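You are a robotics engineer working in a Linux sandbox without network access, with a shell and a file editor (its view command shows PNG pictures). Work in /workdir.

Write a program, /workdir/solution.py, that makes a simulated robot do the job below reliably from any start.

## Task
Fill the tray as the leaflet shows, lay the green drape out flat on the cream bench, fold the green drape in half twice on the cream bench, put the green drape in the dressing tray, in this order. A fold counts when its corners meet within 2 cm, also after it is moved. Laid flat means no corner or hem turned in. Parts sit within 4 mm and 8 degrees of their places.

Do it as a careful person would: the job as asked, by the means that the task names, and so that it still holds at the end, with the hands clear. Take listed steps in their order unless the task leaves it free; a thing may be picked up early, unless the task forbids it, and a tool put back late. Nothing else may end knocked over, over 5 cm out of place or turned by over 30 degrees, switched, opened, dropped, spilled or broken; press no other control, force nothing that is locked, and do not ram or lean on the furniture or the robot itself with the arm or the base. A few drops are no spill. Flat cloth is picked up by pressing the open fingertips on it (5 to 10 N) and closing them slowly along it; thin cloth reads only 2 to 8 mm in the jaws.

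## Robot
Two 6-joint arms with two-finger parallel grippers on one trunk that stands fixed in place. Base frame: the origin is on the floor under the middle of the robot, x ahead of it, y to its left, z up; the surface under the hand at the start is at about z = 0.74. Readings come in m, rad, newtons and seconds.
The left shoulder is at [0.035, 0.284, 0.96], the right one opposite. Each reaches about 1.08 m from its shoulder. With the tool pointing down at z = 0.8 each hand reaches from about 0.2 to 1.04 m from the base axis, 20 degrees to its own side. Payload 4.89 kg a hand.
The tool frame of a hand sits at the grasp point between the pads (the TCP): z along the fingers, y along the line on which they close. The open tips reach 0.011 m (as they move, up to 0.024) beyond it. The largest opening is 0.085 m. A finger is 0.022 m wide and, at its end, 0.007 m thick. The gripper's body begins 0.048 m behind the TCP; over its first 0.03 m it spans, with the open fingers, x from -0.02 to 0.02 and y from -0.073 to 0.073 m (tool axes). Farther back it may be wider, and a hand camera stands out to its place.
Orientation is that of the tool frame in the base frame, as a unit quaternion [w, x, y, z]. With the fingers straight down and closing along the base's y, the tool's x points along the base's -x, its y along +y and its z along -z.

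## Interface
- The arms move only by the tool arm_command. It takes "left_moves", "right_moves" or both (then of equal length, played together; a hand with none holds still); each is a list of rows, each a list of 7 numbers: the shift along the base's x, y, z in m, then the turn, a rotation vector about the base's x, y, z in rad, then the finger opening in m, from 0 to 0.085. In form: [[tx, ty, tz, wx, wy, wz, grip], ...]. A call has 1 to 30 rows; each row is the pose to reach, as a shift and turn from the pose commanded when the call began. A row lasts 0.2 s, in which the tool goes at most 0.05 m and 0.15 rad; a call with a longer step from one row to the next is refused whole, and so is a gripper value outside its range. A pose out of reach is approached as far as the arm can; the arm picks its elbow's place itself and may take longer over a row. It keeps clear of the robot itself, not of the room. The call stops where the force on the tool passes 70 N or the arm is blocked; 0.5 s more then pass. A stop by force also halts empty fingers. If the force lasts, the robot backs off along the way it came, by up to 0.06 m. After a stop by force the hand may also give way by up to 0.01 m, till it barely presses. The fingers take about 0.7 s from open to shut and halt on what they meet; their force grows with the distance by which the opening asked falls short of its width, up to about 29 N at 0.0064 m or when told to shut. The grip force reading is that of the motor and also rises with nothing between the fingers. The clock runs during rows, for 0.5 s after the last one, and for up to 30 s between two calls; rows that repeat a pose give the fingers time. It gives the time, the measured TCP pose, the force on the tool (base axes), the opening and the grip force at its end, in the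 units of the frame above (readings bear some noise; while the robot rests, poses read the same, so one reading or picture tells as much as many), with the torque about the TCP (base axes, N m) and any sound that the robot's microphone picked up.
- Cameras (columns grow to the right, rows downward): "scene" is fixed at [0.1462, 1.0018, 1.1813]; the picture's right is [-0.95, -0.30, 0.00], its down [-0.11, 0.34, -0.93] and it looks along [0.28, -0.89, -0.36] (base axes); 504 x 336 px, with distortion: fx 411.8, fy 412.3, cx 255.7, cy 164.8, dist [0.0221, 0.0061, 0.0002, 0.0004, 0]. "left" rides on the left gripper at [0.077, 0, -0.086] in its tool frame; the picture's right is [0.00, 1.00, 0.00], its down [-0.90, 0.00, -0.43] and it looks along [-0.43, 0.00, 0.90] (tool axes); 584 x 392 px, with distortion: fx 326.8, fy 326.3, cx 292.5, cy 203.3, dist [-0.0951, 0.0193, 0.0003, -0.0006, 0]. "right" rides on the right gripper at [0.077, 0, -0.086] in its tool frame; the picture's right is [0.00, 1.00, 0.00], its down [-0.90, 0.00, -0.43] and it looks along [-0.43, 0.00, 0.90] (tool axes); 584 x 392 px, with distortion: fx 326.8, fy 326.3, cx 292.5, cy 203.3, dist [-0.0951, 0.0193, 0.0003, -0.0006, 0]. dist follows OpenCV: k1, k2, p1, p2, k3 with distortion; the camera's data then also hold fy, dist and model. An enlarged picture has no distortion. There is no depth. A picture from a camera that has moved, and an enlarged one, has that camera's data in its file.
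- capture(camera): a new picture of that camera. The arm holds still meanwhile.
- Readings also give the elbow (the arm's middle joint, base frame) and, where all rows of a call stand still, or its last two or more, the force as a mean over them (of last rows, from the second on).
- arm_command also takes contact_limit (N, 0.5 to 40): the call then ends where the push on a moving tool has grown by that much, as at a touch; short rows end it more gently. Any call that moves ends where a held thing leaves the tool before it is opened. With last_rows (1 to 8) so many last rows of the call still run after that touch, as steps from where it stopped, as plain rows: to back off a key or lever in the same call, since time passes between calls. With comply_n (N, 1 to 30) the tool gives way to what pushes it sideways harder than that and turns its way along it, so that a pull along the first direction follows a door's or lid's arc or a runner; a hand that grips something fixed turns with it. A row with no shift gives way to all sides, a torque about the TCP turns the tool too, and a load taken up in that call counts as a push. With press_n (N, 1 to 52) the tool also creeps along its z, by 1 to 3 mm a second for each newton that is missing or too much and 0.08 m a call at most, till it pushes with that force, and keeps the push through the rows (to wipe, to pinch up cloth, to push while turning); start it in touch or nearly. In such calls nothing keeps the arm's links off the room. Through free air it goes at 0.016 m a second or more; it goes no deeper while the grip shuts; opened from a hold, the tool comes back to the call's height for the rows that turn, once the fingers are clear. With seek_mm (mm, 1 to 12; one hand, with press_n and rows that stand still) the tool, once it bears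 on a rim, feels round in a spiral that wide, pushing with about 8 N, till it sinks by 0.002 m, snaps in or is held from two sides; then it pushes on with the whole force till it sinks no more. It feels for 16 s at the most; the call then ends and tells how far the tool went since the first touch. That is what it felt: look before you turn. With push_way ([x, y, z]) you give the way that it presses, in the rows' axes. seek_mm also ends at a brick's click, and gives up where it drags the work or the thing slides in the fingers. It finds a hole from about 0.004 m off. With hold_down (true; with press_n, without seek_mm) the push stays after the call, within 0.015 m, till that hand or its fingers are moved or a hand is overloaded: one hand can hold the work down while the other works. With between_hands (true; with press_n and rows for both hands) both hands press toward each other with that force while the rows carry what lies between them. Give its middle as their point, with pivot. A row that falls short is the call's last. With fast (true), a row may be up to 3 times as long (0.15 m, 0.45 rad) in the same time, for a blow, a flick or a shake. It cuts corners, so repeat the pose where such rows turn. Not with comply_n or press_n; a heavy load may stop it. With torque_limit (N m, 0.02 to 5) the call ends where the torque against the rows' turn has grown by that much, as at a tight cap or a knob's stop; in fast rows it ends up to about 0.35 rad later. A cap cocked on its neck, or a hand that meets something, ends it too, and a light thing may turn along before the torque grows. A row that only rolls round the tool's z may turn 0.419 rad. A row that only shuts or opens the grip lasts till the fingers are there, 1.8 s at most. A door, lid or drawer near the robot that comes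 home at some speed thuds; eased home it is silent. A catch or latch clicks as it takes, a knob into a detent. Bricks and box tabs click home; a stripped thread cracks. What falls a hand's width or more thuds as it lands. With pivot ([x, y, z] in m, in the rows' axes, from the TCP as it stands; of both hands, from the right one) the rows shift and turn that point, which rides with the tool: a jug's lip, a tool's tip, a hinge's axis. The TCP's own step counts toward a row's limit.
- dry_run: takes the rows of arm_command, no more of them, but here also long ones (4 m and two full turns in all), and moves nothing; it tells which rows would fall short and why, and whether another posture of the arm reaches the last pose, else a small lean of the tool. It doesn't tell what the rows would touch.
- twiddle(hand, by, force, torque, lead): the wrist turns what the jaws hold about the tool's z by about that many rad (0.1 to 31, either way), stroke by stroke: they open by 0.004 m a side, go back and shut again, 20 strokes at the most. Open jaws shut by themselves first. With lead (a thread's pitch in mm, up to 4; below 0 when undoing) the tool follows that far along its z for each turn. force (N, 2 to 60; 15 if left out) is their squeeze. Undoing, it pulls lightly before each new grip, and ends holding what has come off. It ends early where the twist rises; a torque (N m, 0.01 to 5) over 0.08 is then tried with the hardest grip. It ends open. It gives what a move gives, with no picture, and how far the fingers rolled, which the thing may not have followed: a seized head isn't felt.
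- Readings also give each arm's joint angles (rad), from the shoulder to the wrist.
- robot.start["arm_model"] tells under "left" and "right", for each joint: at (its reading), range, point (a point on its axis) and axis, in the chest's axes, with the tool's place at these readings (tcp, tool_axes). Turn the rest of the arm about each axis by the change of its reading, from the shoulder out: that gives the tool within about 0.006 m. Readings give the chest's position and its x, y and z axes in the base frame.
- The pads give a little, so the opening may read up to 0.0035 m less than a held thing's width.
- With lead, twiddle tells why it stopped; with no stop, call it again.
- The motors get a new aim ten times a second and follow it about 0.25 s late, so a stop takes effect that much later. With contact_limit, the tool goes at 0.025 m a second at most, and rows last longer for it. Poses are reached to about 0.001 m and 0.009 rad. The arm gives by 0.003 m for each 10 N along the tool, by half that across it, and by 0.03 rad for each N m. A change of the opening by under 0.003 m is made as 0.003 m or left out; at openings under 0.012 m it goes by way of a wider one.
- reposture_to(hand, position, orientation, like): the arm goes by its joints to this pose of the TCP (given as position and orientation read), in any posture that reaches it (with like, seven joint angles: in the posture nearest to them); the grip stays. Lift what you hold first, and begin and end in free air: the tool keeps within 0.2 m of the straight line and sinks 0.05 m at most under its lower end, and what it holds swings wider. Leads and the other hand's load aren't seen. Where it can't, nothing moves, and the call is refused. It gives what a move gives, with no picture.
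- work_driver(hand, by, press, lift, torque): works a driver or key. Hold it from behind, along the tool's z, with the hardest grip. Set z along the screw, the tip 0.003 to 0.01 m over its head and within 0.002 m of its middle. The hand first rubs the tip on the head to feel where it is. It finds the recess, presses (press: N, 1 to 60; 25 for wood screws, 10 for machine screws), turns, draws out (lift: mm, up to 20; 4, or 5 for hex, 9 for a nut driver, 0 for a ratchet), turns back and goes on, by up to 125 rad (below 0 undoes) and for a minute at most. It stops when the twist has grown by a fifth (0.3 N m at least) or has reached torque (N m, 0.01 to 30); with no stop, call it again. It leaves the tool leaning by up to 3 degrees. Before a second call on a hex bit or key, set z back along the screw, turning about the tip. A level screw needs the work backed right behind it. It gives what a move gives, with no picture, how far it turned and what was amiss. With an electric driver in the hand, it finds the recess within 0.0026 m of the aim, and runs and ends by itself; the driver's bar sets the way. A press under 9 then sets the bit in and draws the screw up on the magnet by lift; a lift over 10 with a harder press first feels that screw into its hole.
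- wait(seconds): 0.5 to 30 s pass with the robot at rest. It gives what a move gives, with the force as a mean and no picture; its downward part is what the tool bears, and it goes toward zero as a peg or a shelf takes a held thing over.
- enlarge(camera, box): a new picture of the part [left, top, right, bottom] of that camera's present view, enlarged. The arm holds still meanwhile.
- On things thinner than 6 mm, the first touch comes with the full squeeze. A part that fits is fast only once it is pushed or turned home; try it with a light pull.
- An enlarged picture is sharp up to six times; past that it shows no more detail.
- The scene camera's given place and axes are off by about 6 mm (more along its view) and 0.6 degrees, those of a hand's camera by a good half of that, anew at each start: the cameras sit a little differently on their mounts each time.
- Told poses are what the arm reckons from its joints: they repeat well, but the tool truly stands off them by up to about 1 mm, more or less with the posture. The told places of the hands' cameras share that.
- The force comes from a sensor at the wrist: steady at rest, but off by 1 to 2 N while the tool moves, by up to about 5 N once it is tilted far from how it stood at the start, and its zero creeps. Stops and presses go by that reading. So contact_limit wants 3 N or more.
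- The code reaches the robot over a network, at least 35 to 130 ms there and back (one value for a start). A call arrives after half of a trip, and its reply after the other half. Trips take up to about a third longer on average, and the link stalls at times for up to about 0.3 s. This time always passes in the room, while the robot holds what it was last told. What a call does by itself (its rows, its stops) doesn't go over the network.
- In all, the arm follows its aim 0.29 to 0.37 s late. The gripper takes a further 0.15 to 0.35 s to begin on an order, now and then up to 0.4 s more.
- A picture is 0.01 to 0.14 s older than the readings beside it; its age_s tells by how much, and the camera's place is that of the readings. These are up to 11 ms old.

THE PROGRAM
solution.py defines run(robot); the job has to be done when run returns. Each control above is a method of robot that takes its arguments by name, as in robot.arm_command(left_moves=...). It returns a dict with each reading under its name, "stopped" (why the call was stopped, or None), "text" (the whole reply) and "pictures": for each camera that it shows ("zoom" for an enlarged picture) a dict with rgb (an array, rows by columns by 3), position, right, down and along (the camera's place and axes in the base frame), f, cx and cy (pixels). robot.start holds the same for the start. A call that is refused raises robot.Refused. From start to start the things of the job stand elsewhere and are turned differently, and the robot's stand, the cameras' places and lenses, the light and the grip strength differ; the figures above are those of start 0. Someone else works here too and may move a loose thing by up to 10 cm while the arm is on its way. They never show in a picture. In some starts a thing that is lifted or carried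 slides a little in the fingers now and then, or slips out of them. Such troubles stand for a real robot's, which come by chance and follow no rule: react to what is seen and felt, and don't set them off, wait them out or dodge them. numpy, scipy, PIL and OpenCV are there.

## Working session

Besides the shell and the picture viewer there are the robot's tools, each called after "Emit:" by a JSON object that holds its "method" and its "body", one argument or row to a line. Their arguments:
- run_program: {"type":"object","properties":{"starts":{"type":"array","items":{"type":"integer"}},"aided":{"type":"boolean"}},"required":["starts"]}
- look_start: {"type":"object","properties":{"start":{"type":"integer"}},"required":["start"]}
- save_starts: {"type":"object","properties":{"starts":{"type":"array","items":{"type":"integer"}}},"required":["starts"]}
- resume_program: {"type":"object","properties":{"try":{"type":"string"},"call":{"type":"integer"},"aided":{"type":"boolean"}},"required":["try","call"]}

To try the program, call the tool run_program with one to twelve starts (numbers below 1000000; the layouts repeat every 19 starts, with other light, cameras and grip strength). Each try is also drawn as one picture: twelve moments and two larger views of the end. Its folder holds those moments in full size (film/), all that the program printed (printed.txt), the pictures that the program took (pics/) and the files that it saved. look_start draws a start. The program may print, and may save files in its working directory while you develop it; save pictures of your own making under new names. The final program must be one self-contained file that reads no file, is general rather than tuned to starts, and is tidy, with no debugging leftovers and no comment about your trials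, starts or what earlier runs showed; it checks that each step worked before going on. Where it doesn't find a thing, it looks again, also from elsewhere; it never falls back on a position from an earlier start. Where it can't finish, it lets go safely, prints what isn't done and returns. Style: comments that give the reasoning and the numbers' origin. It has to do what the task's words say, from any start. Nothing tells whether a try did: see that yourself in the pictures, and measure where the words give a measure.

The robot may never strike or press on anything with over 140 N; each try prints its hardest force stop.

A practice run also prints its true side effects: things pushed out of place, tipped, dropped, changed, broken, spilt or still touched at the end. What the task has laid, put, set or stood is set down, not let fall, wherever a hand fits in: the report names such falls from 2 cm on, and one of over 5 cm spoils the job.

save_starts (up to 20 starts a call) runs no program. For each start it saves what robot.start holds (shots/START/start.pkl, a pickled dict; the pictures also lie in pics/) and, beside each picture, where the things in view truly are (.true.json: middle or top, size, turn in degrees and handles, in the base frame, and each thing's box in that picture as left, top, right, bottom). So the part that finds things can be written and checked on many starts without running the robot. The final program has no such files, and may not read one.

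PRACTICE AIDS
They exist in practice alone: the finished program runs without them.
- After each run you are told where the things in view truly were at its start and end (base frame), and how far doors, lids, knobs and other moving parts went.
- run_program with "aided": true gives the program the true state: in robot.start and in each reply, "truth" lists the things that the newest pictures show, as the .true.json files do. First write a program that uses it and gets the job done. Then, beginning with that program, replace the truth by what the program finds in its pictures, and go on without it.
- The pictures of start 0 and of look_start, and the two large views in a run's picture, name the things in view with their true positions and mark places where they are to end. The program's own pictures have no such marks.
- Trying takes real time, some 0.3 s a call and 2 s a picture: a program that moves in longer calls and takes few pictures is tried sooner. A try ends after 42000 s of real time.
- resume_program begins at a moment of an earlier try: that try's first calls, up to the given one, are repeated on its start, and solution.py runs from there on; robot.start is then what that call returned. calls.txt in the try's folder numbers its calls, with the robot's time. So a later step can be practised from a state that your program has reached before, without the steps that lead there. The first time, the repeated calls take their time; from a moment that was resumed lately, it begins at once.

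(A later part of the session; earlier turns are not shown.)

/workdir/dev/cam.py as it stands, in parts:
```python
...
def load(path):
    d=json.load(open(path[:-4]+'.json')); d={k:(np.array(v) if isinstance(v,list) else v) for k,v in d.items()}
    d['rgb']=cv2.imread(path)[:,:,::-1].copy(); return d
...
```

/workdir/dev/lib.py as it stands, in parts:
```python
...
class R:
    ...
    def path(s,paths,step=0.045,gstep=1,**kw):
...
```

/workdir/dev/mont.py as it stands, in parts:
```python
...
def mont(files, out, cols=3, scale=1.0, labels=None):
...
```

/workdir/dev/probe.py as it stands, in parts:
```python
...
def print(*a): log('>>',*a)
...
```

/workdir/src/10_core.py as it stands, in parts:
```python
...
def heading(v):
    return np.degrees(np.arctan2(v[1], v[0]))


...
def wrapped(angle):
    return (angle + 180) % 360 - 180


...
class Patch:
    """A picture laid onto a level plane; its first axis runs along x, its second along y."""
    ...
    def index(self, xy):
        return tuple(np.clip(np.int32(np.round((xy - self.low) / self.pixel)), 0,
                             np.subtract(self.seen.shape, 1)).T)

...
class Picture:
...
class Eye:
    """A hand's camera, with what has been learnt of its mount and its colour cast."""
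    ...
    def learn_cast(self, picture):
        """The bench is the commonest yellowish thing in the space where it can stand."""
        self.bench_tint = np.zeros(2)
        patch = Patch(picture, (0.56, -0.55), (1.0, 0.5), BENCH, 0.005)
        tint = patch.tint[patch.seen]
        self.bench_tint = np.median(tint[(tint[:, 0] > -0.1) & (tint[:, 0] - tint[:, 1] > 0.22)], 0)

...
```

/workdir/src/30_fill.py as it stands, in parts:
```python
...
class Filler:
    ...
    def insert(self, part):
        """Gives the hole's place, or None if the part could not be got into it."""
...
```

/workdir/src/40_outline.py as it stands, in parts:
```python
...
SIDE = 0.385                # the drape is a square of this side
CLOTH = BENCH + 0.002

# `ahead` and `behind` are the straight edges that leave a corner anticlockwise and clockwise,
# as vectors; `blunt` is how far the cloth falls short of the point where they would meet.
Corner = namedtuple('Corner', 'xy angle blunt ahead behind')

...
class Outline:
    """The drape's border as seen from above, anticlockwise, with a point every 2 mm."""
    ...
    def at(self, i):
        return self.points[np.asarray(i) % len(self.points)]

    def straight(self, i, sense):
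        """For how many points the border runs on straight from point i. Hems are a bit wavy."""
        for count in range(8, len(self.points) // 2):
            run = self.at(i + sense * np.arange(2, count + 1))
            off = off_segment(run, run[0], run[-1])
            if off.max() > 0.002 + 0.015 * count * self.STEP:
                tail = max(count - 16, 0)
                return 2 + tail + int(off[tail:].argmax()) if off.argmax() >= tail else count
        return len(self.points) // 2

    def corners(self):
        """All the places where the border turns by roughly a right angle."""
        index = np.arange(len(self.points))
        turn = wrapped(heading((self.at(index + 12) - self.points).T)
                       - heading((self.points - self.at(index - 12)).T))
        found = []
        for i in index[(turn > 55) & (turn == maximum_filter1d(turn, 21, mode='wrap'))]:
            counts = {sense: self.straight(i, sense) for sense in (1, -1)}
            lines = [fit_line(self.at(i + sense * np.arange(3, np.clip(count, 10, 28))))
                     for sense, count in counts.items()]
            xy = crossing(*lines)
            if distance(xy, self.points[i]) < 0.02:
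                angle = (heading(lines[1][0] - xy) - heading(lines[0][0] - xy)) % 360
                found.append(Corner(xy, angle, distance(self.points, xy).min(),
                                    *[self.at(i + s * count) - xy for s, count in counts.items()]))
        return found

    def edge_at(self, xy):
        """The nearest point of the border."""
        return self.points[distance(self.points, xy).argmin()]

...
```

View /workdir/out/a.png

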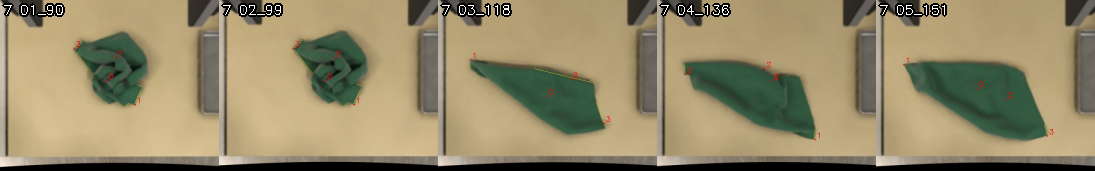

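```bash
cd /workdir; cat src/10_core.py; cat src/20_parts.py src/30_fill.py | head -0; tail -40 runs/027_start7/log.txt
```

```text
"""Fill the dressing tray, spread the green drape, fold it twice and put it in the tray.

Everything is found with the two hand cameras; the scene camera stands too far off.
Lengths are in metres, angles in degrees, places in the robot's base frame.
"""
import re
from collections import namedtuple

import cv2
import numpy as np
from scipy.ndimage import gaussian_filter1d, maximum_filter1d
from scipy.optimize import least_squares
from scipy.spatial.transform import Rotation

HANDS = ('left', 'right')
BENCH = 0.74                # height of the bench top
OPEN = 0.085                # widest opening of the fingers
TIP = 0.023                 # the nearly shut fingertips reach this far beyond the TCP
HALF_FINGER = 0.011
CAMERA = np.array([0.077, 0, -0.086])       # a hand camera's place in the tool frame


class Snag(Exception):
    """A step did not go as planned: look again and try anew."""


class GiveUp(Exception):
    """The job cannot be finished."""


# ---------------------------------------------------------------- geometry

def unit(v):
    return np.asarray(v, float) / np.linalg.norm(v)


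def heading(v):
    return np.degrees(np.arctan2(v[1], v[0]))


def toward(angle):
    return np.array([np.cos(np.radians(angle)), np.sin(np.radians(angle))])


def turned(v, angle):
    c, s = toward(angle)
    return np.asarray(v, float) @ np.array([[c, s], [-s, c]])


def distance(a, b):
    return np.linalg.norm(np.subtract(a, b), axis=-1)


def wrapped(angle):
    return (angle + 180) % 360 - 180


def off_segment(points, a, b):
    """How far points lie from the stretch between a and b."""
    along = np.clip((points - a) @ (b - a) / max((b - a) @ (b - a), 1e-9), 0, 1)
    return distance(points, a + np.multiply.outer(along, b - a))


# A pose is [x, y, z, yaw, tilt x, tilt y, opening]. At yaw 0 the fingers close along y and
# the camera is on the robot's side; the tilt is the way in which the fingertips lean.
# Blending these numbers never turns the wrist the long way round, past its stop.
YAW, TILT, GRIP = 3, slice(4, 6), 6
FINGERS_DOWN = Rotation.from_quat([0, 1, 0, 0])


def pose(xy, z, yaw=0, tilt=(0, 0), grip=0):
    return np.array([xy[0], xy[1], z, yaw, tilt[0], tilt[1], grip], float)


def changed(p, xy=None, z=None, rise=0, grip=None):
    return pose(p[:2] if xy is None else xy, (p[2] if z is None else z) + rise, p[YAW], p[TILT],
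                p[GRIP] if grip is None else grip)


def attitude(p):
    lean = Rotation.from_rotvec(np.radians([p[5], -p[4], 0]))
    return lean * Rotation.from_euler('z', p[YAW], degrees=True) * FINGERS_DOWN


# From the arm model: each arm's first axis, 0.242 from the TCP back to the wrist, and the
# wrist's two offsets. Upper arm and forearm span 0.817; 0.80 keeps the elbow a little bent.
ARM_BASE = {'left': np.array([0.06, 0.42, 0.96]), 'right': np.array([0.06, -0.42, 0.96])}


def reachable(hand, p, spare=0):
    fingers = attitude(p).apply([0, 0, 1])
    wrist = p[:3] - 0.242 * fingers - ARM_BASE[hand]
    aside = np.degrees(np.arcsin(min(1, 0.134 / np.hypot(*wrist[:2]))))
    normal = np.append(toward(heading(wrist) + 90 + (aside if hand == 'left' else -aside)), 0)
    span = wrist + 0.1 * unit(np.cross(normal, fingers))
    return np.linalg.norm(span - normal * (span @ normal)) < 0.80 - spare


def leaned(hand, p):
    """The pose, with the fingers leaning outward as far as the reach demands."""
    outward = unit(p[:2] - ARM_BASE[hand][:2])
    for lean in range(0, 71, 2):
        q = pose(p, p[2], p[YAW], p[TILT] + lean * outward, p[GRIP])
        if reachable(hand, q):
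            return q
    raise Snag(f'{np.round(p[:3], 2)} is out of reach of the {hand} hand')


def fingertips(p):
    """Where the fingertips meet a level top: from 10 degrees of pitch on, with one edge only."""
    axes = attitude(p)
    edge = np.clip(-axes.apply([1, 0, 0])[2] / np.sin(np.radians(10)), -1, 1)
    return p[:3] + axes.apply([edge * HALF_FINGER, 0, TIP])


def by_tips(p):
    """The pose that has its fingertips where p has its TCP."""
    q = p.copy()
    q[:3] += p[:3] - fingertips(p)
    return q


def tips_at(hand, p):
    """The same, leaning as far as the reach demands."""
    return by_tips(pose(p, p[2], p[YAW], leaned(hand, by_tips(p))[TILT], p[GRIP]))


# ---------------------------------------------------------------- the arms

class Arms:
    """Moves the hands through absolute poses and keeps the latest readings."""

    def __init__(self, robot):
        self.robot = robot
        self.state = robot.start
        self.aim = {hand: self.measured(hand) for hand in HANDS}

    def width(self, hand):
        return self.state[hand + '_grip_width']

    def load(self, hand):
        return np.array([self.state[hand + '_ft_force'], self.state[hand + '_ft_torque']])

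    def measured(self, hand):
        w, *vector = self.state[hand + '_orientation']
        axes = Rotation.from_quat([*vector, w])
        fingers = axes.apply([0, 0, 1])
        tilt = np.degrees(np.arccos(np.clip(-fingers[2], -1, 1))) * toward(heading(fingers))
        upright = (attitude(pose((0, 0), 0, 0, tilt)) * FINGERS_DOWN.inv()).inv() * axes
        place = self.state[hand + '_position']
        return pose(place, place[2], heading(upright.apply([-1, 0, 0])), tilt,
                    min(OPEN, self.width(hand)))

    def _rows(self, paths, step, turn=0.14):
        """Cut the legs of the paths, which run in step, into rows that the robot accepts."""
        legs = np.array([[self.aim[h]] + [leaned(h, p) for p in paths[h]] for h in paths])
        rows = []
        for a, b in zip(legs.swapaxes(0, 1), legs.swapaxes(0, 1)[1:]):
            swing = np.radians(np.linalg.norm((b - a)[:, YAW:GRIP], axis=1).max())
            count = max(distance(a[:, :3], b[:, :3]).max() / step, swing / turn, 1)
            rows += list(np.linspace(a, b, int(np.ceil(count - 1e-6)) + 1)[1:])
        return np.array(rows)

    def _relative(self, hands, rows):
        moves = {}
        for i, hand in enumerate(hands):
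            now = self.aim[hand]
            moves[hand + '_moves'] = [
                [*(p[:3] - now[:3]).tolist(),
                 *(attitude(p) * attitude(now).inv()).as_rotvec().tolist(),
                 float(np.clip(p[GRIP], 0, OPEN))] for p in rows[:, i]]
        return moves

    def can(self, paths):
        """Whether the arms can follow these paths without meeting a stop or each other."""
        try:
            rows = self._rows(paths, step=0.3, turn=0.8)
            return 'short' not in self.robot.dry_run(**self._relative(paths, rows))['text']
        except (Snag, self.robot.Refused):
            return False

    def move(self, paths, step=0.045, hold=None, **options):
        """Follow the paths, `step` a row. True if a touch (contact_limit) ended the move.

        `hold` is the least opening that still means that the load is in the fingers."""
        rows = self._rows(paths, step)
        while len(rows):
            part, rows = rows[:30], rows[30:]
            self.state = self.robot.arm_command(**self._relative(paths, part), **options)
            stop = self.state['stopped']
            short = re.search(r'out of reach.*?row (\d+)', self.state['text'])
            for i, hand in enumerate(paths):
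                self.aim[hand] = part[int(short[1]) - 1 if short else -1, i].copy()
                if not short:
                    self._settle(hand, bool(stop) or 'press_n' in options)
            if short:
                self._step_back(paths)
                raise Snag('an arm cannot get there')
            if hold is not None and min(map(self.width, paths)) < hold:
                raise Snag('the load slipped out of the fingers')
            if stop and 'left the tool' in stop:
                # Cloth that settles in the jaws is taken for a lost load: carry on from there.
                done = int(re.search(r'row (\d+)', stop)[1])
                rest = np.concatenate([part[min(done, len(part) - 1):], rows])
                rows = self._rows({h: rest[:, i] for i, h in enumerate(paths)}, 0.045)
            elif stop and 'as much as was asked' in stop:
                return True
            elif stop and 'seek_mm' not in options:
                raise Snag('the arm was stopped: ' + stop)
        return False

    def _settle(self, hand, interrupted):
        """After a stop or a press the robot aims at where it is, not at the last row."""
        aim, real = self.aim[hand], self.measured(hand)
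        if interrupted or distance(aim[:3], real[:3]) > 0.0015:
            aim[:3] = real[:3]
        if (attitude(aim) * attitude(real).inv()).magnitude() > 0.012:
            aim[:GRIP] = real[:GRIP]

    def _step_back(self, hands):
        """Bring an aim that is out of reach back to where the hand is."""
        back = np.array([[changed(self.measured(h), grip=self.aim[h][GRIP]) for h in hands]])
        self.state = self.robot.arm_command(**self._relative(hands, back), fast=True)
        self.aim.update(zip(hands, back[0]))

    def go(self, hand, *poses, **options):
        return self.move({hand: poses}, **options)

    def rise(self, hands, height, **options):
        """Straight up to at least that height."""
        low = [h for h in hands if self.aim[h][2] < height - 0.002]
        if low:
            self.move({h: [changed(self.aim[h], z=height)] for h in low}, **options)

    def grip(self, hands, opening, rows=1, **options):
        self.move({h: [changed(self.aim[h], grip=g)
                       for g in np.linspace(self.aim[h][GRIP], opening, rows + 1)[1:]]
                   for h in hands}, **options)


# ---------------------------------------------------------------- the cameras

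class Patch:
    """A picture laid onto a level plane; its first axis runs along x, its second along y."""

    def __init__(self, picture, low, high, z, pixel):
        self.low, self.pixel = np.asarray(low, float), pixel
        axes = [np.arange(a, b, pixel) for a, b in zip(low, high)]
        self.xy = np.stack(np.meshgrid(*axes, indexing='ij'), -1)
        where = picture.pixels(self.xy, z).astype(np.float32)
        self.rgb = cv2.remap(picture.rgb, where, None, cv2.INTER_LINEAR)
        self.seen = cv2.remap(picture.clear, where, None, cv2.INTER_NEAREST) > 0
        # Red and blue against green, as logarithms: shade leaves them nearly as they are, and
        # taking away the bench's own values removes the colour cast. The 4 tames dark noise.
        logs = np.log(self.rgb + 4)
        self.tint = logs[..., ::2] - logs[..., 1:2] - picture.eye.bench_tint

    def index(self, xy):
        return tuple(np.clip(np.int32(np.round((xy - self.low) / self.pixel)), 0,
                             np.subtract(self.seen.shape, 1)).T)

    def like(self, colour):
        """1 where the colour (tint, and its spread) is seen, falling to 0 elsewhere."""
        tint, spread = colour
        return np.exp(-np.sum(((self.tint - tint) / spread) ** 4, -1)) * self.seen

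    def outlines(self, mask):
        """The borders of a mask's blobs, largest first, each running anticlockwise."""
        found, _ = cv2.findContours(mask.astype(np.uint8), cv2.RETR_EXTERNAL, cv2.CHAIN_APPROX_NONE)
        found = sorted(found, key=cv2.contourArea, reverse=True)
        return [self.low + c[:, 0, ::-1] * self.pixel for c in found]


class Picture:
    def __init__(self, eye, shot, opening):
        self.eye, self.shot = eye, shot
        self.rgb = cv2.GaussianBlur(shot['rgb'].astype(np.float32), (0, 0), 0.6)
        # Blank out the robot's own fingers, a little generously. These are the columns
        # (from the middle) and rows of one finger; its tip moves 2.65 px for each mm of opening.
        self.clear = np.ones(self.rgb.shape[:2], np.uint8)
        inner = 1325 * opening - 8
        finger = np.array([[inner, 246], [inner + 50, 246], [inner + 125, 325], [320, 345],
                           [320, 400], [inner + 15, 400], [inner, 320]])
        for side in (-1, 1):
            cv2.fillPoly(self.clear, [np.int32(finger * [side, 1] + [shot['cx'], 0])], 0)

    def place(self, mount=None):
        """The camera's true place and axes, given its error (turn, shift) on the mount."""
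        mount = self.eye.mount if mount is None else mount
        axes = np.array([self.shot[k] for k in ('right', 'down', 'along')], float)
        return (self.shot['position'] + mount[3:] @ axes,
                Rotation.from_rotvec(mount[:3]).as_matrix() @ axes)

    def pixels(self, xy, z, mount=None):
        origin, axes = self.place(mount)
        local = (xy - origin[:2]) @ axes[:, :2].T + (z - origin[2]) * axes[:, 2]
        x, y = np.clip(np.moveaxis(local[..., :2] / np.maximum(local[..., 2:], 1e-3), -1, 0), -2, 2)
        k1, k2, p1, p2, k3 = self.shot['dist']
        r2 = x * x + y * y
        radial = 1 + r2 * (k1 + r2 * (k2 + r2 * k3))
        u = x * radial + 2 * p1 * x * y + p2 * (r2 + 2 * x * x)
        v = y * radial + 2 * p2 * x * y + p1 * (r2 + 2 * y * y)
        return np.stack([self.shot['f'] * u + self.shot['cx'],
                         self.shot['fy'] * v + self.shot['cy']], -1)

    def around(self, xy, half, z, pixel):
        return Patch(self, np.subtract(xy, half), np.add(xy, half), z, pixel)


class Eye:
    """A hand's camera, with what has been learnt of its mount and its colour cast."""

    def __init__(self, arms, hand):
        self.arms, self.hand = arms, hand
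        self.mount = np.zeros(6)
        self.bench_tint = np.zeros(2)

    def look(self):
        shot = self.arms.robot.capture(camera=self.hand)['pictures'][self.hand]
        return Picture(self, shot, self.arms.width(self.hand))

    def look_from(self, xy, z, yaw=0, pitch=0):
        """Take the camera to that place, with the fingers open, and look."""
        p = pose(xy, z, yaw, pitch * toward(yaw), OPEN)
        p[:3] -= attitude(p).apply(CAMERA)
        self.arms.go(self.hand, p)
        return self.look()

    def learn_cast(self, picture):
        """The bench is the commonest yellowish thing in the space where it can stand."""
        self.bench_tint = np.zeros(2)
        patch = Patch(picture, (0.56, -0.55), (1.0, 0.5), BENCH, 0.005)
        tint = patch.tint[patch.seen]
        self.bench_tint = np.median(tint[(tint[:, 0] > -0.1) & (tint[:, 0] - tint[:, 1] > 0.22)], 0)

    def learn_mount(self, sightings, pattern, z):
        """Fit the mount to a rigid pattern that was seen from several sides.

        Each sighting is (picture, indices into the pattern, where they seemed to be).
        Gives the pattern's place and turn."""
        seen = [(pic, pattern[which], pic.pixels(xy, z)) for pic, which, xy in sightings]
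        # The mount is off by about 0.35 degrees and 3.5 mm; a sighting by 0.3 px.
        doubt = np.array([0.006] * 3 + [0.0035] * 3 + [1, 1, 45])
        first = np.r_[np.zeros(6), np.mean(sightings[0][2] - seen[0][1], 0), 0]

        def misfit(v):
            errors = [pic.pixels(v[6:8] + turned(points, v[8]), z, v[:6]) - at
                      for pic, points, at in seen]
            return np.r_[np.concatenate(errors).ravel() / 0.3, (v - first) / doubt]

        fit = least_squares(misfit, first, x_scale=doubt, loss='soft_l1', f_scale=2)
        self.mount = fit.x[:6]
        return fit.x[6:8], fit.x[8]


def band_pass(image, fine, coarse):
    image = image.astype(np.float32)
    return cv2.GaussianBlur(image, (0, 0), fine) - cv2.GaussianBlur(image, (0, 0), coarse)


def match_round(picture, guess, z, radius, depth, leeway, feature, hollow=False):
    """Find an upright cylinder, or a hole, whose top is at height z, to a fraction of a mm.

    Its outline as seen from this camera is matched to the edges of feature(patch).
    Gives its centre and the step that the feature makes across the outline."""
    pixel, half = 0.0003, radius + 0.014
    origin, _ = picture.place()
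    grid = picture.around(guess, half, z, pixel).xy
    discs = []
    for below in np.linspace(0, depth, 6):
        shrink = (origin[2] - z) / (origin[2] - z + below)
        discs.append(distance(grid, origin[:2] + (guess - origin[:2]) * shrink) < radius * shrink)
    # A hole shows its wall, and its floor where top and bottom overlap; a solid shows its side.
    shape = discs[0] * (0.4 + 0.6 * discs[-1]) if hollow else np.any(discs, 0)
    kernel = band_pass(shape, 2, 6)
    patch = picture.around(guess, half + leeway, z, pixel)
    score = cv2.matchTemplate(feature(patch).astype(np.float32), kernel, cv2.TM_CCORR)
    best = np.unravel_index(score.argmax(), score.shape)
    return patch.xy[best] + half, score.max() / np.sum(kernel * shape)
[65 109s] picked spirit vial err [-0.4, -0.3] 0.0312 yaw 60.0
[69 117s] lowered 0.1 off [0.2, 0.4] vs tray [-0.1, 0.8]
[73 121s] seated True ([-0.6, 0.9], 0.783, 0)
[79 133s] picked suture tube err [0.9, -0.4] 0.0252 yaw 0.0
[83 139s] lowered 0.6 off [-0.1, -0.2] vs tray [1.7, -0.4]
[87 143s] seated True ([-0.4, 0.3], 0.782, 0)
[90 149s] VIEW 1 area 0.26 sides [210, 183, 250, 186] flaw 58 ('open', 0.26, 'dist', [81, 124, 139, 153, 171, 278])
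[96 157s] left mount [ 0.12  0.08 -0.15] [-0.7, 1.5, -2.0]
[99 163s] VIEW 2 area 0.26 sides [212, 184, 251, 188] flaw 59 ('open', 0.26, 'dist', [81, 124, 139, 153, 171, 278])
[110 184s] pinch {'left': (2.4, 24, [-1.0, 2.0])}
[118 204s] VIEW 3 area 0.37 sides [207, 441, 111, 483] flaw 64 ('open', 0.36, 'dist', [99, 181, 211, 281, 343, 492])
[127 222s] pinch {'left': (2.8, 59, [-1.0, 1.0])}
[136 243s] VIEW 4 area 0.42 sides [205, 411, 144, 470] flaw 45 ('open', 0.41, 'dist', [48, 242, 266, 290, 290, 485])
[143 260s] pinch {'left': (2.8, 34, [0.0, 0.0])}
[151 280s] VIEW 5 area 0.51 sides [270, 419, 183, 460] flaw 72 ('open', 0.51, 'dist', [102, 184, 257, 281, 359, 533])
[164 302s] pinch {'left': (2.4, 57, [0.0, 0.0])}
[172 323s] VIEW 6 area 0.49 sides [177, 507, 209, 385] flaw 54 ('open', 0.48, 'dist', [118, 196, 252, 268, 364, 515])
[183 343s] pinch {'left': (2.8, -84, [-0.0, -0.0])}
[191 362s] VIEW 7 area 0.43 sides [231, 401, 154, 479] flaw 77 ('open', 0.43, 'dist', [29, 199, 201, 302, 317, 497])
[200 376s] pinch {'left': (8.8, 38, [-1.0, 1.0])}
[208 396s] VIEW 8 area 0.52 sides [209, 469, 203, 449] flaw 83 ('open', 0.49, 'dist', [27, 222, 241, 258, 264, 471])
[221 418s] pinch {'left': (3.6, 88, [0.0, 0.0])}
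[230 441s] VIEW 9 area 0.50 sides [241, 446, 162, 519] flaw 87 ('open', 0.49, 'dist', [8, 263, 270, 277, 285, 523])
[237 457s] pinch {'left': (7.2, 36, [0.0, 0.0])}
[245 477s] VIEW 10 area 0.53 sides [243, 541, 232, 325] flaw 62 ('open', 0.51, 'dist', [38, 261, 288, 294, 323, 522])
[252 494s] pinch {'left': (2.8, -79, [0.0, -0.0])}
[260 514s] VIEW 11 area 0.39 sides [241, 427, 164, 433] flaw 55 ('open', 0.4, 'dist', [21, 214, 215, 279, 289, 483])
[271 530s] pinch {'left': (3.6, 54, [-0.0, 0.0])}
[275 546s] Traceback (most recent call last):
  File "solution.py", line 1175, in run
    try: _run(_Spy(robot))
         ~~~~^^^^^^^^^^^^^
  File "solution.py", line 1136, in run
    draper.spread()
    ~~~~~~~~~~~~~^^
  File "solution.py", line 1043, in spread
    raise GiveUp
<run_path>.GiveUp

[275 546s] END t 546.5 real 2267
```

```bash
cd /workdir; cat src/20_parts.py src/30_fill.py
```

```text
# ---------------------------------------------------------------- the tray and the parts

# Colours as (tint, spread), with the bench at tint 0.
STEEL = (-0.08, 0.26), (0.25, 0.18)
INSERT_BLUE = (-0.41, 0.70), (0.18, 0.14)
CAP_BLUE = (-0.62, 0.72), (0.32, 0.25)
CAP_YELLOW = (0.15, -1.2), (0.22, 0.65)
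CAP_RED = (0.95, 0.05), (0.45, 0.25)

# The tray is 0.27 by 0.40 and 0.022 high, with a floor 0.004 thick. Places in it are taken
# from its middle: the insert fills its right third, and the drape goes beside that.
TRAY_HALF = np.array([0.135, 0.2])
TRAY_TOP, TRAY_FLOOR = BENCH + 0.022, BENCH + 0.004
INSERT_MIDDLE, INSERT_SIZE = np.array([0, -0.135]), np.array([0.262, 0.122])
DRAPE_PLACE = np.array([0, 0.06])

# A part is recognised by its top: the colour, radius and depth of its cap, or a pot's inside.
# `grasp` is the TCP's height over its foot: the pads take the straight wall near the top.
Part = namedtuple('Part', 'name colour top_radius top_depth radius height grasp hole')
PARTS = [       # in the leaflet's order, each with the hole that the leaflet gives it
    Part('first gallipot', STEEL, 0.0255, 0, 0.025, 0.040, 0.042, (-0.008, -0.112)),
    Part('second gallipot', STEEL, 0.0255, 0, 0.025, 0.040, 0.042, (-0.088, -0.112)),
    Part('iodine vial', CAP_YELLOW, 0.011, 0.012, 0.016, 0.078, 0.055, (0.082, -0.105)),
    Part('spirit vial', CAP_BLUE, 0.011, 0.012, 0.016, 0.078, 0.055, (0.082, -0.165)),
    Part('suture tube', CAP_RED, 0.013, 0.012, 0.013, 0.077, 0.055, (-0.048, -0.172)),
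]
HOLES = np.array([part.hole for part in PARTS])
HOVER = BENCH + 0.135       # a TCP at this height has its fingertips 35 mm over the vials


class Tray:
    def __init__(self, middle, yaw):
        self.middle, self.yaw = middle, yaw

    def at(self, xy):
        return self.middle + turned(xy, self.yaw)

    def gap(self, xy):
        """How far outside the tray's rim these points are; below 0 inside it."""
        return np.max(np.abs(turned(xy - self.middle, -self.yaw)) - TRAY_HALF, -1)


def find_insert(picture):
    """The tray's place to some 5 mm, from the outline of its blue insert."""
    patch = Patch(picture, (0.3, -0.75), (1.15, 0.1), TRAY_TOP, 0.002)
    mask = cv2.morphologyEx((patch.like(INSERT_BLUE) > 0.3).astype(np.uint8), cv2.MORPH_CLOSE,
                            np.ones((3, 3)))
    for outline in patch.outlines(mask)[:4]:
        middle, size, angle = cv2.minAreaRect(outline.astype(np.float32))
        if np.abs(sorted(size, reverse=True) - INSERT_SIZE).max() < 0.025:
            yaw = (angle + (90 if size[0] > size[1] else 0)) % 180 - 90
            return Tray(middle - turned(INSERT_MIDDLE, yaw), yaw)
    return None


def find_hole(picture, part, guess, leeway):
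    def not_insert(patch):
        blue = patch.rgb[..., 2] - patch.rgb[..., 0]
        return np.clip(1 - blue / max(np.percentile(blue, 70), 1), 0, 1)

    xy, step = match_round(picture, guess, TRAY_TOP, part.radius + 0.0012, TRAY_TOP - TRAY_FLOOR,
                           leeway, not_insert, hollow=True)
    return xy if step > 0.3 else None


def find_top(picture, part, guess, leeway, foot=BENCH):
    xy, step = match_round(picture, guess, foot + part.height, part.top_radius, part.top_depth,
                           leeway, lambda patch: patch.like(part.colour))
    return xy if step > 0.45 else None


def find_discs(patch, part, allowed):
    """Where a survey shows that part's top: a disc of its colour with none of it around."""
    reach = int((part.top_radius + 0.012) / patch.pixel)
    away = np.hypot(*np.mgrid[-reach:reach + 1, -reach:reach + 1]) * patch.pixel
    disc, ring = away < part.top_radius - 0.001, away > part.top_radius + 0.004
    score = cv2.filter2D(patch.like(part.colour), -1, disc / disc.sum() - ring / ring.sum())
    score[~allowed] = 0
    found = []
    while score.max() > 0.55:
        found.append(patch.xy[np.unravel_index(score.argmax(), score.shape)])
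        score[distance(patch.xy, found[-1]) < 0.04] = 0
    return found


def find_front(picture, guess_y):
    """The x of the bench's front edge: the nearest line behind which all is cream."""
    patch = Patch(picture, (0.3, guess_y - 0.25), (0.7, guess_y + 0.45), BENCH, 0.001)
    cream = patch.like(((0, 0), (0.08, 0.09))).sum(1) / np.maximum(patch.seen.sum(1), 1)
    rising = gaussian_filter1d(cream, 2, order=1)
    return patch.xy[np.argmax(rising > 0.6 * rising.max()) + 2, 0, 0]


class Bench:
    """The robot at its work place: the arms, their cameras, and where bench and tray are."""

    def __init__(self, robot):
        self.arms = Arms(robot)
        self.eyes = {hand: Eye(self.arms, hand) for hand in HANDS}
        self.tray = None
        self.front = None

    def park(self, hand):
        """Out of the other hand's way and view."""
        self.arms.rise([hand], HOVER)
        place = (0.5, 0.55) if hand == 'left' else (0.5, -0.25)
        self.arms.go(hand, pose(place, 1.05, grip=OPEN))

    def find_tray(self):
        self.arms.rise(['right'], HOVER)
        eye = self.eyes['right']
        for place in ((0.5, -0.33), (0.4, -0.2), (0.4, -0.5), (0.62, -0.33)):
            picture = eye.look_from(place, 1.3)
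            if self.front is None:
                eye.learn_cast(picture)
            self.tray = find_insert(picture)
            if self.tray:
                return picture
        raise Snag('the tray is not to be seen')

    def learn_right_camera(self, overview):
        """The holes leave 1 mm of play, less than the camera is off: fit it to those holes."""
        eye, sightings = self.eyes['right'], []
        pictures = [eye.look_from(self.tray.at(INSERT_MIDDLE) - 0.11 * toward(yaw), 1.016, yaw)
                    for yaw in (-80, 0, 90)]
        for picture in pictures + [overview]:
            holes = [find_hole(picture, part, self.tray.at(part.hole), 0.018) for part in PARTS]
            which = [i for i, hole in enumerate(holes) if hole is not None]
            if len(which) >= 3:
                sightings.append((picture, which, np.array([holes[i] for i in which])))
        if len(sightings) < 3:
            raise Snag('the holes of the insert are not to be seen')
        self.tray = Tray(*eye.learn_mount(sightings, HOLES, TRAY_TOP))
        for picture, which, _ in sightings:
            i = which[0]
            hole = find_hole(picture, PARTS[i], self.tray.at(HOLES[i]), 0.018)
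            if hole is None or distance(hole, self.tray.at(HOLES[i])) > 0.003:
                eye.mount = np.zeros(6)
                raise Snag('the views of the tray disagree')

    def survey(self, shift=(0, 0)):
        """A picture of the tray and the strip of bench around it."""
        self.arms.rise(['right'], HOVER)
        place = self.tray.middle + [-0.2, 0.05] + shift
        return self.eyes['right'].look_from(place, 1.28, pitch=-15)

    def get_bearings(self):
        self.park('left')
        self.learn_right_camera(self.find_tray())
        self.front = find_front(self.survey(), self.tray.middle[1])


class Filler:
    """Puts the five parts into the insert with the right hand."""

    def __init__(self, bench):
        self.bench, self.arms, self.eye = bench, bench.arms, bench.eyes['right']
        self.placed = []
        self.others = []        # (xy, top height) of what stands about, from the latest survey

    def standing(self, picture, part):
        tray, front = self.bench.tray, self.bench.front
        # The leaflet, which pictures the same parts, begins 0.43 behind the front edge.
        patch = Patch(picture, (front - 0.04, tray.middle[1] - 0.42),
                      (front + 0.42, tray.middle[1] + 0.6), BENCH + part.height, 0.0015)
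        x = patch.xy[..., 0]
        return find_discs(patch, part, (tray.gap(patch.xy) > 0) & (x > front) & (x < front + 0.39))

    def locate(self, part):
        for shift in ((0, 0), (0.1, 0.15), (0.1, -0.15)):
            picture = self.bench.survey(shift)
            found = self.standing(picture, part)
            if found:
                self.others = [(xy, BENCH + kind.height) for kind in PARTS[1:]
                               for xy in self.standing(picture, kind) if distance(xy, found[0]) > 0.02]
                self.others += [(self.bench.tray.at(p.hole), TRAY_FLOOR + p.height) for p in self.placed]
                return found[0]
        raise Snag(f'the {part.name} is not to be seen')

    def roomiest_yaw(self, xy):
        """The yaw at which the open fingers keep clear of the rim and of other parts."""
        def room(yaw):
            fingers = xy + np.outer([-0.05, 0.05], toward(yaw + 90))
            gaps = [distance(fingers, other).min() - 0.025 for other, _ in self.others]
            return min(0.025, np.abs(self.bench.tray.gap(fingers)).min(), *gaps)
        return max((0, 30, -30, 60, -60, 90), key=room)

    def pick(self, part, xy):
        hover = pose(xy, HOVER, self.roomiest_yaw(xy), grip=2 * part.radius + 0.024)
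        for _ in range(3):
            self.arms.go('right', changed(hover, xy))
            seen = find_top(self.eye.look(), part, xy, 0.025)
            if seen is None:
                raise Snag(f'the {part.name} is not where it was')
            xy, error = seen, distance(seen, xy)
            if error < 0.006:
                break
        if self.arms.go('right', changed(hover, xy, rise=-0.01), changed(hover, xy, BENCH + part.grasp),
                        step=0.02, contact_limit=8):
            raise Snag(f'something is in the way at the {part.name}')
        self.arms.grip(['right'], 0)
        if abs(self.arms.width('right') - 2 * part.radius) > 0.0035:
            self.let_go(part)
            raise Snag(f'the fingers missed the {part.name}')

    def carry(self, part, xy):
        """To that place, 2 cm over whatever is on the way and no higher, in case it slips."""
        start = self.arms.aim['right']
        tops = [top for other, top in self.others if off_segment(other, start[:2], xy) < 0.07]
        z = max(tops + [TRAY_TOP]) + 0.02 + part.grasp
        self.arms.go('right', changed(start, z=max(z, start[2])), pose(xy, z), hold=part.radius)

    def lower(self, part, xy, ground):
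        """Down till it touches; gives how far its foot then is over the ground."""
        self.arms.go('right', pose(xy, ground + part.grasp - 0.004), step=0.005, contact_limit=5,
                     hold=part.radius)
        return self.arms.aim['right'][2] - part.grasp - ground

    def let_go(self, part):
        self.arms.grip(['right'], 2 * part.radius + 0.016)
        self.arms.rise(['right'], HOVER)

    def insert(self, part):
        """Gives the hole's place, or None if the part could not be got into it."""
        hole = self.bench.tray.at(part.hole)
        # From a little beyond the hole the camera sees it past the part's foot.
        self.carry(part, hole + [0.045 if part.colour == STEEL else 0.03, 0])
        hole = find_hole(self.eye.look(), part, hole, 0.01)
        if hole is None:
            return None
        above = self.arms.aim['right']
        self.arms.go('right', changed(above, hole), pose(hole, TRAY_TOP + part.grasp + 0.015),
                     step=0.03, hold=part.radius)
        if self.lower(part, hole, TRAY_FLOOR) > 0.008:
            self.arms.go('right', *[self.arms.aim['right']] * 3, press_n=10, seek_mm=4, hold=part.radius)
            if self.arms.aim['right'][2] - part.grasp > TRAY_TOP - 0.004:
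                return None
        return hole

    def seated(self, picture, part, hole):
        patch = picture.around(hole, part.top_radius, TRAY_FLOOR + part.height, 0.0005)
        top = (distance(patch.xy, hole) < part.top_radius - 0.003) & patch.seen
        return top.any() and (patch.like(part.colour) - patch.like(INSERT_BLUE))[top].mean() > 0.45

    def place(self, part):
        home = self.locate(part)
        self.pick(part, home)
        hole = self.insert(part)
        if hole is None:
            self.carry(part, home)
            self.lower(part, home, BENCH)
            self.let_go(part)
            self.bench.find_tray()
            raise Snag(f'the {part.name} did not go into its hole')
        self.let_go(part)
        if not self.seated(self.eye.look_from(hole - [0.077, 0], 1.0), part, hole):
            raise Snag(f'the {part.name} does not sit in its hole')
        self.placed.append(part)
```

```bash
cd /workdir; rm -f out/a.png; python3 - <<'E'
import sys,glob,cv2
sys.path.insert(0,'dev')
from mont import mont
R=sorted(glob.glob('runs/027_start7/top*.png'))[2:]
mont([cv2.imread(r)[60:280,20:340] for r in R],'out/a.png',3,1.3,[r.split('top')[-1] for r in R])
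E
cat dev/mont.py dev/cam.py; ls runs/027_start7 runs/027_start7/film
```

```text
import sys, cv2, numpy as np
def mont(files, out, cols=3, scale=1.0, labels=None):
    ims=[cv2.imread(f) if isinstance(f,str) else f for f in files]
    h=max(i.shape[0] for i in ims); w=max(i.shape[1] for i in ims)
    rows=(len(ims)+cols-1)//cols
    M=np.zeros((rows*h,cols*w,3),np.uint8)
    for k,i in enumerate(ims):
        i=i.copy()
        lab=labels[k] if labels else (files[k][-32:] if isinstance(files[k],str) else str(k))
        cv2.putText(i,lab,(3,14),0,0.45,(0,0,0),3); cv2.putText(i,lab,(3,14),0,0.45,(255,255,255),1)
        M[k//cols*h:k//cols*h+i.shape[0],k%cols*w:k%cols*w+i.shape[1]]=i
    if scale!=1: M=cv2.resize(M,None,fx=scale,fy=scale,interpolation=cv2.INTER_AREA if scale<1 else cv2.INTER_CUBIC)
    cv2.imwrite(out,M)
if __name__=='__main__':
    mont(sys.argv[4:],sys.argv[1],int(sys.argv[2]),float(sys.argv[3]))
import numpy as np, cv2, json, pickle
def load(path):
    d=json.load(open(path[:-4]+'.json')); d={k:(np.array(v) if isinstance(v,list) else v) for k,v in d.items()}
    d['rgb']=cv2.imread(path)[:,:,::-1].copy(); return d
def KD(p): return np.array([[p['f'],0,p['cx']],[0,p.get('fy',p['f']),p['cy']],[0,0,1.]]), np.array(p.get('dist',np.zeros(5)),float)
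def AX(p): return np.array([p['right'],p['down'],p['along']],float)
def proj(p,X):
    K,D=KD(p); X=np.asarray(X,float); c=(X-p['position'])@AX(p).T
    x=c[...,0]/c[...,2]; y=c[...,1]/c[...,2]; r2=x*x+y*y; s=1+D[0]*r2+D[1]*r2*r2+D[4]*r2**3
    xd=x*s+2*D[2]*x*y+D[3]*(r2+2*x*x); yd=y*s+D[2]*(r2+2*y*y)+2*D[3]*x*y
    return np.stack([K[0,0]*xd+K[0,2],K[1,1]*yd+K[1,2]],-1)
def back(p,uv,z):
    K,D=KD(p); n=cv2.undistortPoints(np.asarray(uv,float).reshape(-1,1,2),K,D).reshape(-1,2)
    d=np.c_[n,np.ones(len(n))]@AX(p); return p['position']+d*((z-p['position'][2])/d[:,2])[:,None]
def ortho(p,x0,x1,y0,y1,z,res):
    xs=np.arange(x1,x0,-res); ys=np.arange(y1,y0,-res)
    X=np.stack([*np.meshgrid(xs,ys,indexing='ij'),np.full((len(xs),len(ys)),z)],-1)
    uv=proj(p,X).astype(np.float32); return cv2.remap(p['rgb'],uv[...,0],uv[...,1],cv2.INTER_LINEAR)
def things(i):
    T={}
    for c in ['scene','left','right']:
        for t in json.load(open(f'/workdir/shots/{i}/pics/000_{c}.true.json'))['things']:
            T[(t['name'],tuple(t.get('centre',t.get('top'))))]=t
    return list(T.values())
runs/027_start7:
calls.txt
film
film.png
log.txt
pics
printed.txt
solution.py
top01_90.png
top02_99.png
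top03_118.png
top04_136.png
top05_151.png
top06_172.png
top07_191.png
top08_208.png
top09_230.png
top10_245.png
top11_260.png

runs/027_start7/film:
00_0s.png
01_27s.png
02_51s.png
03_79s.png
04_104s.png
05_135s.png
06_172s.png
07_221s.png
08_280s.png
09_362s.png
10_456s.png
11_547s.png
```

View /workdir/out/a.png

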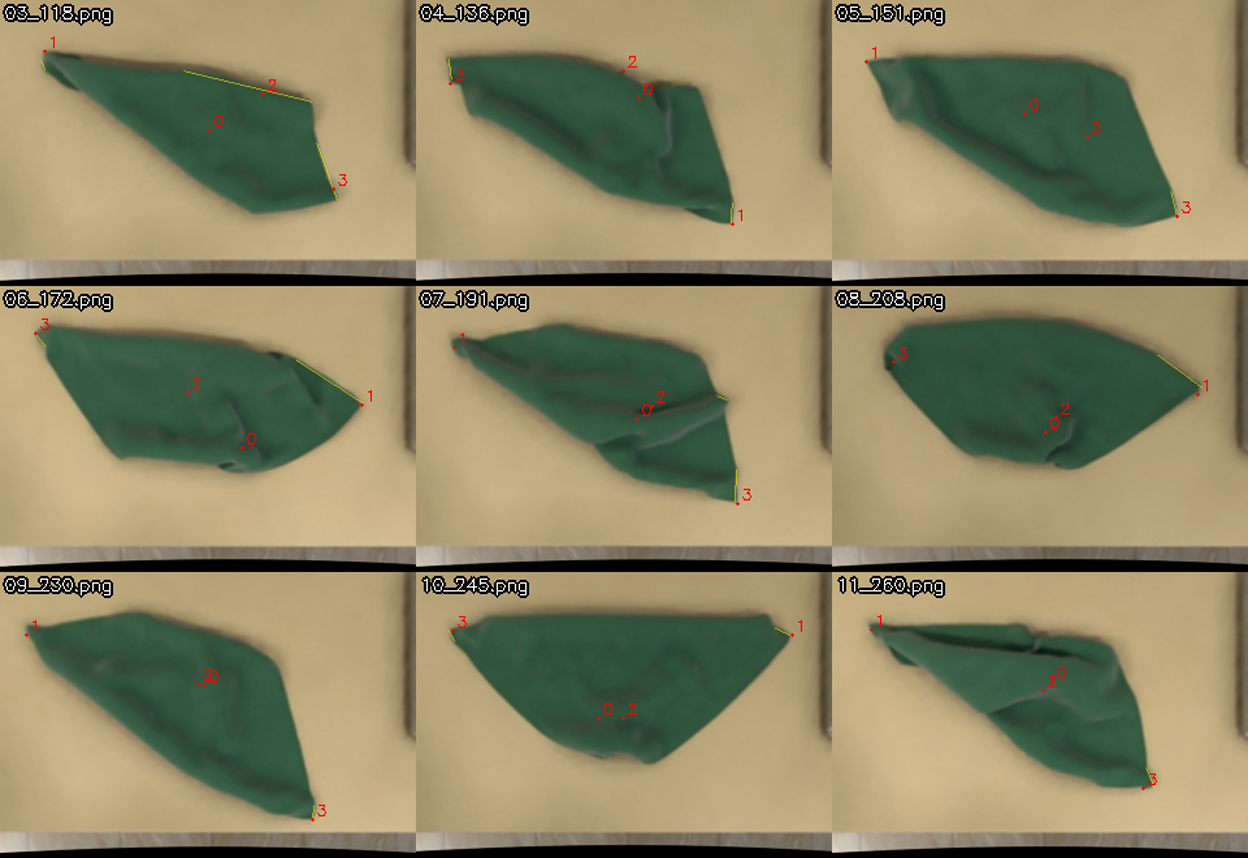

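```bash
cd /workdir; ls runs/027_start7/pics | grep left | grep png | tr '\n' ' '; head -5 runs/027_start7/log.txt; cat dev/t8.py | head -30; cat dev/build.sh
```

```text
000_left.png 111_left.png 114_left.png 116_left.png 118_left.png 122_left.png 125_left.png 144_left.png 148_left.png 165_left.png 168_left.png 183_left.png 186_left.png 206_left.png 209_left.png 227_left.png 230_left.png 245_left.png 248_left.png 269_left.png 272_left.png 285_left.png 289_left.png 302_left.png 305_left.png [11 17s] tray [ 0.8237 -0.1742] -0.35 front 0.549 mount [ 0.36 -0.14 -0.25] [2.6, 1.3, -1.2]
[17 29s] picked first gallipot err [1.1, 0.1] 0.0496 yaw -30.0
[21 36s] lowered 0.3 off [0.7, 0.3] vs tray [0.2, -0.1]
[25 40s] seated True ([-0.3, 0.3], 0.764, 0)
[30 51s] >> Trying again: something is in the way at the second gallipot
import sys,time,glob; sys.path.insert(0,'dev')
exec(''.join(open(f).read() for f in sorted(glob.glob('src/[1-4]*.py'))))
from cam import load,things
from mont import mont
ims=[];lab=[]
for s in range(19):
    T=things(s); d=[t for t in T if t['name']=='green drape']; c=np.array([t for t in T if t['name']=='cream bench'][0]['top'][:2])
    fs=[f'shots/{s}/pics/000_left.png',f'shots/{s}/pics/000_right.png']+glob.glob(f'runs/025_start{s+19}/pics/*_right.png')+glob.glob(f'runs/025_start{s+19}/pics/*_left.png')
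    m=np.array(d[0]['centre'][:2]); oc=np.array(d[0]['own_corners'])[:,:2]
    for f in fs:
        eye=Eye(None,'x'); p=Picture(eye,load(f),.085)
        try:
            eye.learn_cast(p); o=Outline(p.around(m,.2,CLOTH,.001))
        except Exception as e: continue
        if not o.whole: continue
        t0=time.time(); C=ranked(o,o.corners())
        print(s,f[-13:],round(o.area,3),[(int(distance(oc,k.xy).argmin()) if distance(oc,k.xy).min()<.015 else '-',int(k.angle),int(k.blunt*1e3),int(np.linalg.norm(k.ahead)*1e3),int(np.linalg.norm(k.behind)*1e3),round(float(o.roughness(k.xy+.035*bisector(k))),2)) for k in C[:3]],round(time.time()-t0,2))
        im=o.patch.rgb[:,:,::-1].astype(np.uint8).copy()
        for n,k in enumerate(C[:2]): cv2.circle(im,tuple(int(v) for v in o.patch.index(k.xy)[::-1]),7-3*n,(0,0,255),1)
        ims.append(im[::-1,::-1].copy()); lab.append(str(s)); break
mont(ims,'out/a.png',7,.55,lab)
#!/bin/bash
# build.sh [extra dev files]: solution.py = src/*.py + extras
cd /workdir; cat src/*.py "$@" > solution.py; python3 -c "import ast;ast.parse(open('solution.py').read())"
```

```bash
cd /workdir; cat > dev/t9.py <<'E'
import sys,time,glob; sys.path.insert(0,'dev')
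exec(''.join(open(f).read() for f in sorted(glob.glob('src/[1-4]*.py'))))
from cam import load
import pickle
OUT=[]
for f in sorted(glob.glob('runs/027_start7/pics/*_left.png')):
    sh=load(f)
    if abs(sh['position'][2]-1.3)>.01: continue
    eye=Eye(None,'x'); p=Picture(eye,sh,.085); eye.learn_cast(p)
    o=Outline(Patch(p,(.549-.08,-.174-.25),(.549+.7,-.174+.87),CLOTH,.001))
    OUT.append(o)
    idx=np.arange(len(o.points))
    print(f[-12:],[(np.round(c.xy,2).tolist(),int(c.angle),int(c.blunt*1e3),int(np.linalg.norm(c.ahead)*1e3),int(np.linalg.norm(c.behind)*1e3)) for c in o.corners()])
E
python3 dev/t9.py
```

```text
111_left.png [([0.72, 0.25], 99, 0, 55, 14), ([0.78, 0.22], 95, 2, 21, 58), ([0.93, 0.42], 104, 0, 37, 13), ([0.9, 0.45], 99, 1, 102, 37), ([0.71, 0.28], 108, 1, 18, 27)]
122_left.png [([0.72, 0.25], 98, 0, 53, 14), ([0.78, 0.22], 96, 2, 19, 58), ([0.93, 0.42], 106, 0, 36, 12), ([0.9, 0.45], 98, 1, 100, 35), ([0.71, 0.28], 108, 1, 21, 26)]
144_left.png [([0.64, 0.14], 79, 2, 98, 128), ([0.79, 0.18], 107, 3, 199, 91), ([0.85, 0.59], 86, 7, 13, 15)]
165_left.png [([0.6, 0.17], 77, 4, 31, 59), ([0.85, 0.6], 84, 1, 32, 171)]
183_left.png [([0.62, 0.12], 87, 4, 72, 87), ([0.85, 0.6], 65, 3, 82, 44)]
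206_left.png [([0.76, 0.1], 95, 3, 20, 53), ([0.87, 0.6], 74, 5, 25, 19)]
227_left.png [([0.62, 0.17], 78, 1, 45, 32), ([0.77, 0.18], 94, 1, 15, 15), ([0.86, 0.6], 67, 6, 19, 18)]
245_left.png [([0.79, 0.09], 70, 5, 83, 218)]
269_left.png [([0.57, 0.18], 90, 3, 17, 58), ([0.86, 0.62], 55, 5, 57, 34)]
285_left.png [([0.85, 0.08], 76, 5, 27, 158), ([0.85, 0.6], 75, 3, 17, 30)]
302_left.png [([0.62, 0.16], 69, 4, 34, 60), ([0.87, 0.6], 38, 11, 24, 44)]
```

```bash
cd /workdir; python3 - <<'E'
import re
s=open('src/40_outline.py').read()
s=s.replace('''# `ahead` and `behind` are the straight edges that leave a corner anticlockwise and clockwise,
# as vectors; `blunt` is how far the cloth falls short of the point where they would meet.
Corner = namedtuple('Corner', 'xy angle blunt ahead behind')''','''# `ahead` and `behind` are the straight edges that leave a corner anticlockwise and clockwise,
# as vectors; `blunt` is how far the cloth falls short of the point where they would meet.
Corner = namedtuple('Corner', 'index xy angle blunt ahead behind')''')
s=s.replace('''    def straight(self, i, sense):
        """For how many points the border runs on straight from point i. Hems are a bit wavy."""
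''','''    def straight(self, i, sense, waves=0.002):
        """For how many points the border runs on straight from point i, but for small waves."""
''').replace("if off.max() > 0.002 + 0.015 * count * self.STEP:","if off.max() > waves + 0.015 * count * self.STEP:")
s=s.replace("found.append(Corner(xy, angle,","found.append(Corner(i, xy, angle,")
s=s.replace('''    def edge_at(self, xy):''','''    def hem(self, corner, sense):
        """The border from a corner up to its next real bend, in anticlockwise order."""
        count = min(self.straight(corner.index, sense, waves=0.007), int(SIDE / self.STEP) + 3)
        run = self.at(corner.index + sense * np.arange(count + 1))
        # A gentle bend is only noticed late: go back to where it began.
        while len(run) > 40 and abs(wrapped(heading(run[-1] - run[-8])
                                            - heading(run[-8] - run[-35]))) > 14:
            run = run[:-1]
        return run[::sense]

    def edge_at(self, xy):''')
open('src/40_outline.py','w').write(s)
E
cat >> dev/t9.py <<'E'
from mont import mont
ims=[]
for o in OUT[2:]:
    im=o.patch.rgb[:,:,::-1].astype(np.uint8).copy()
    for c in o.corners():
        for s,col in ((1,(0,255,255)),(-1,(255,0,255))):
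            h=o.hem(c,s); 
            if len(h)>60: cv2.polylines(im,[np.array(o.patch.index(h)).T[:,::-1].astype(np.int32)],False,col,2)
    ims.append(im[80:480,420:1100][::-1,::-1].copy())
mont(ims,'out/a.png',3,.5)
E
rm -f out/a.png; python3 dev/t9.py >/dev/null
```

```text
(no output)
```

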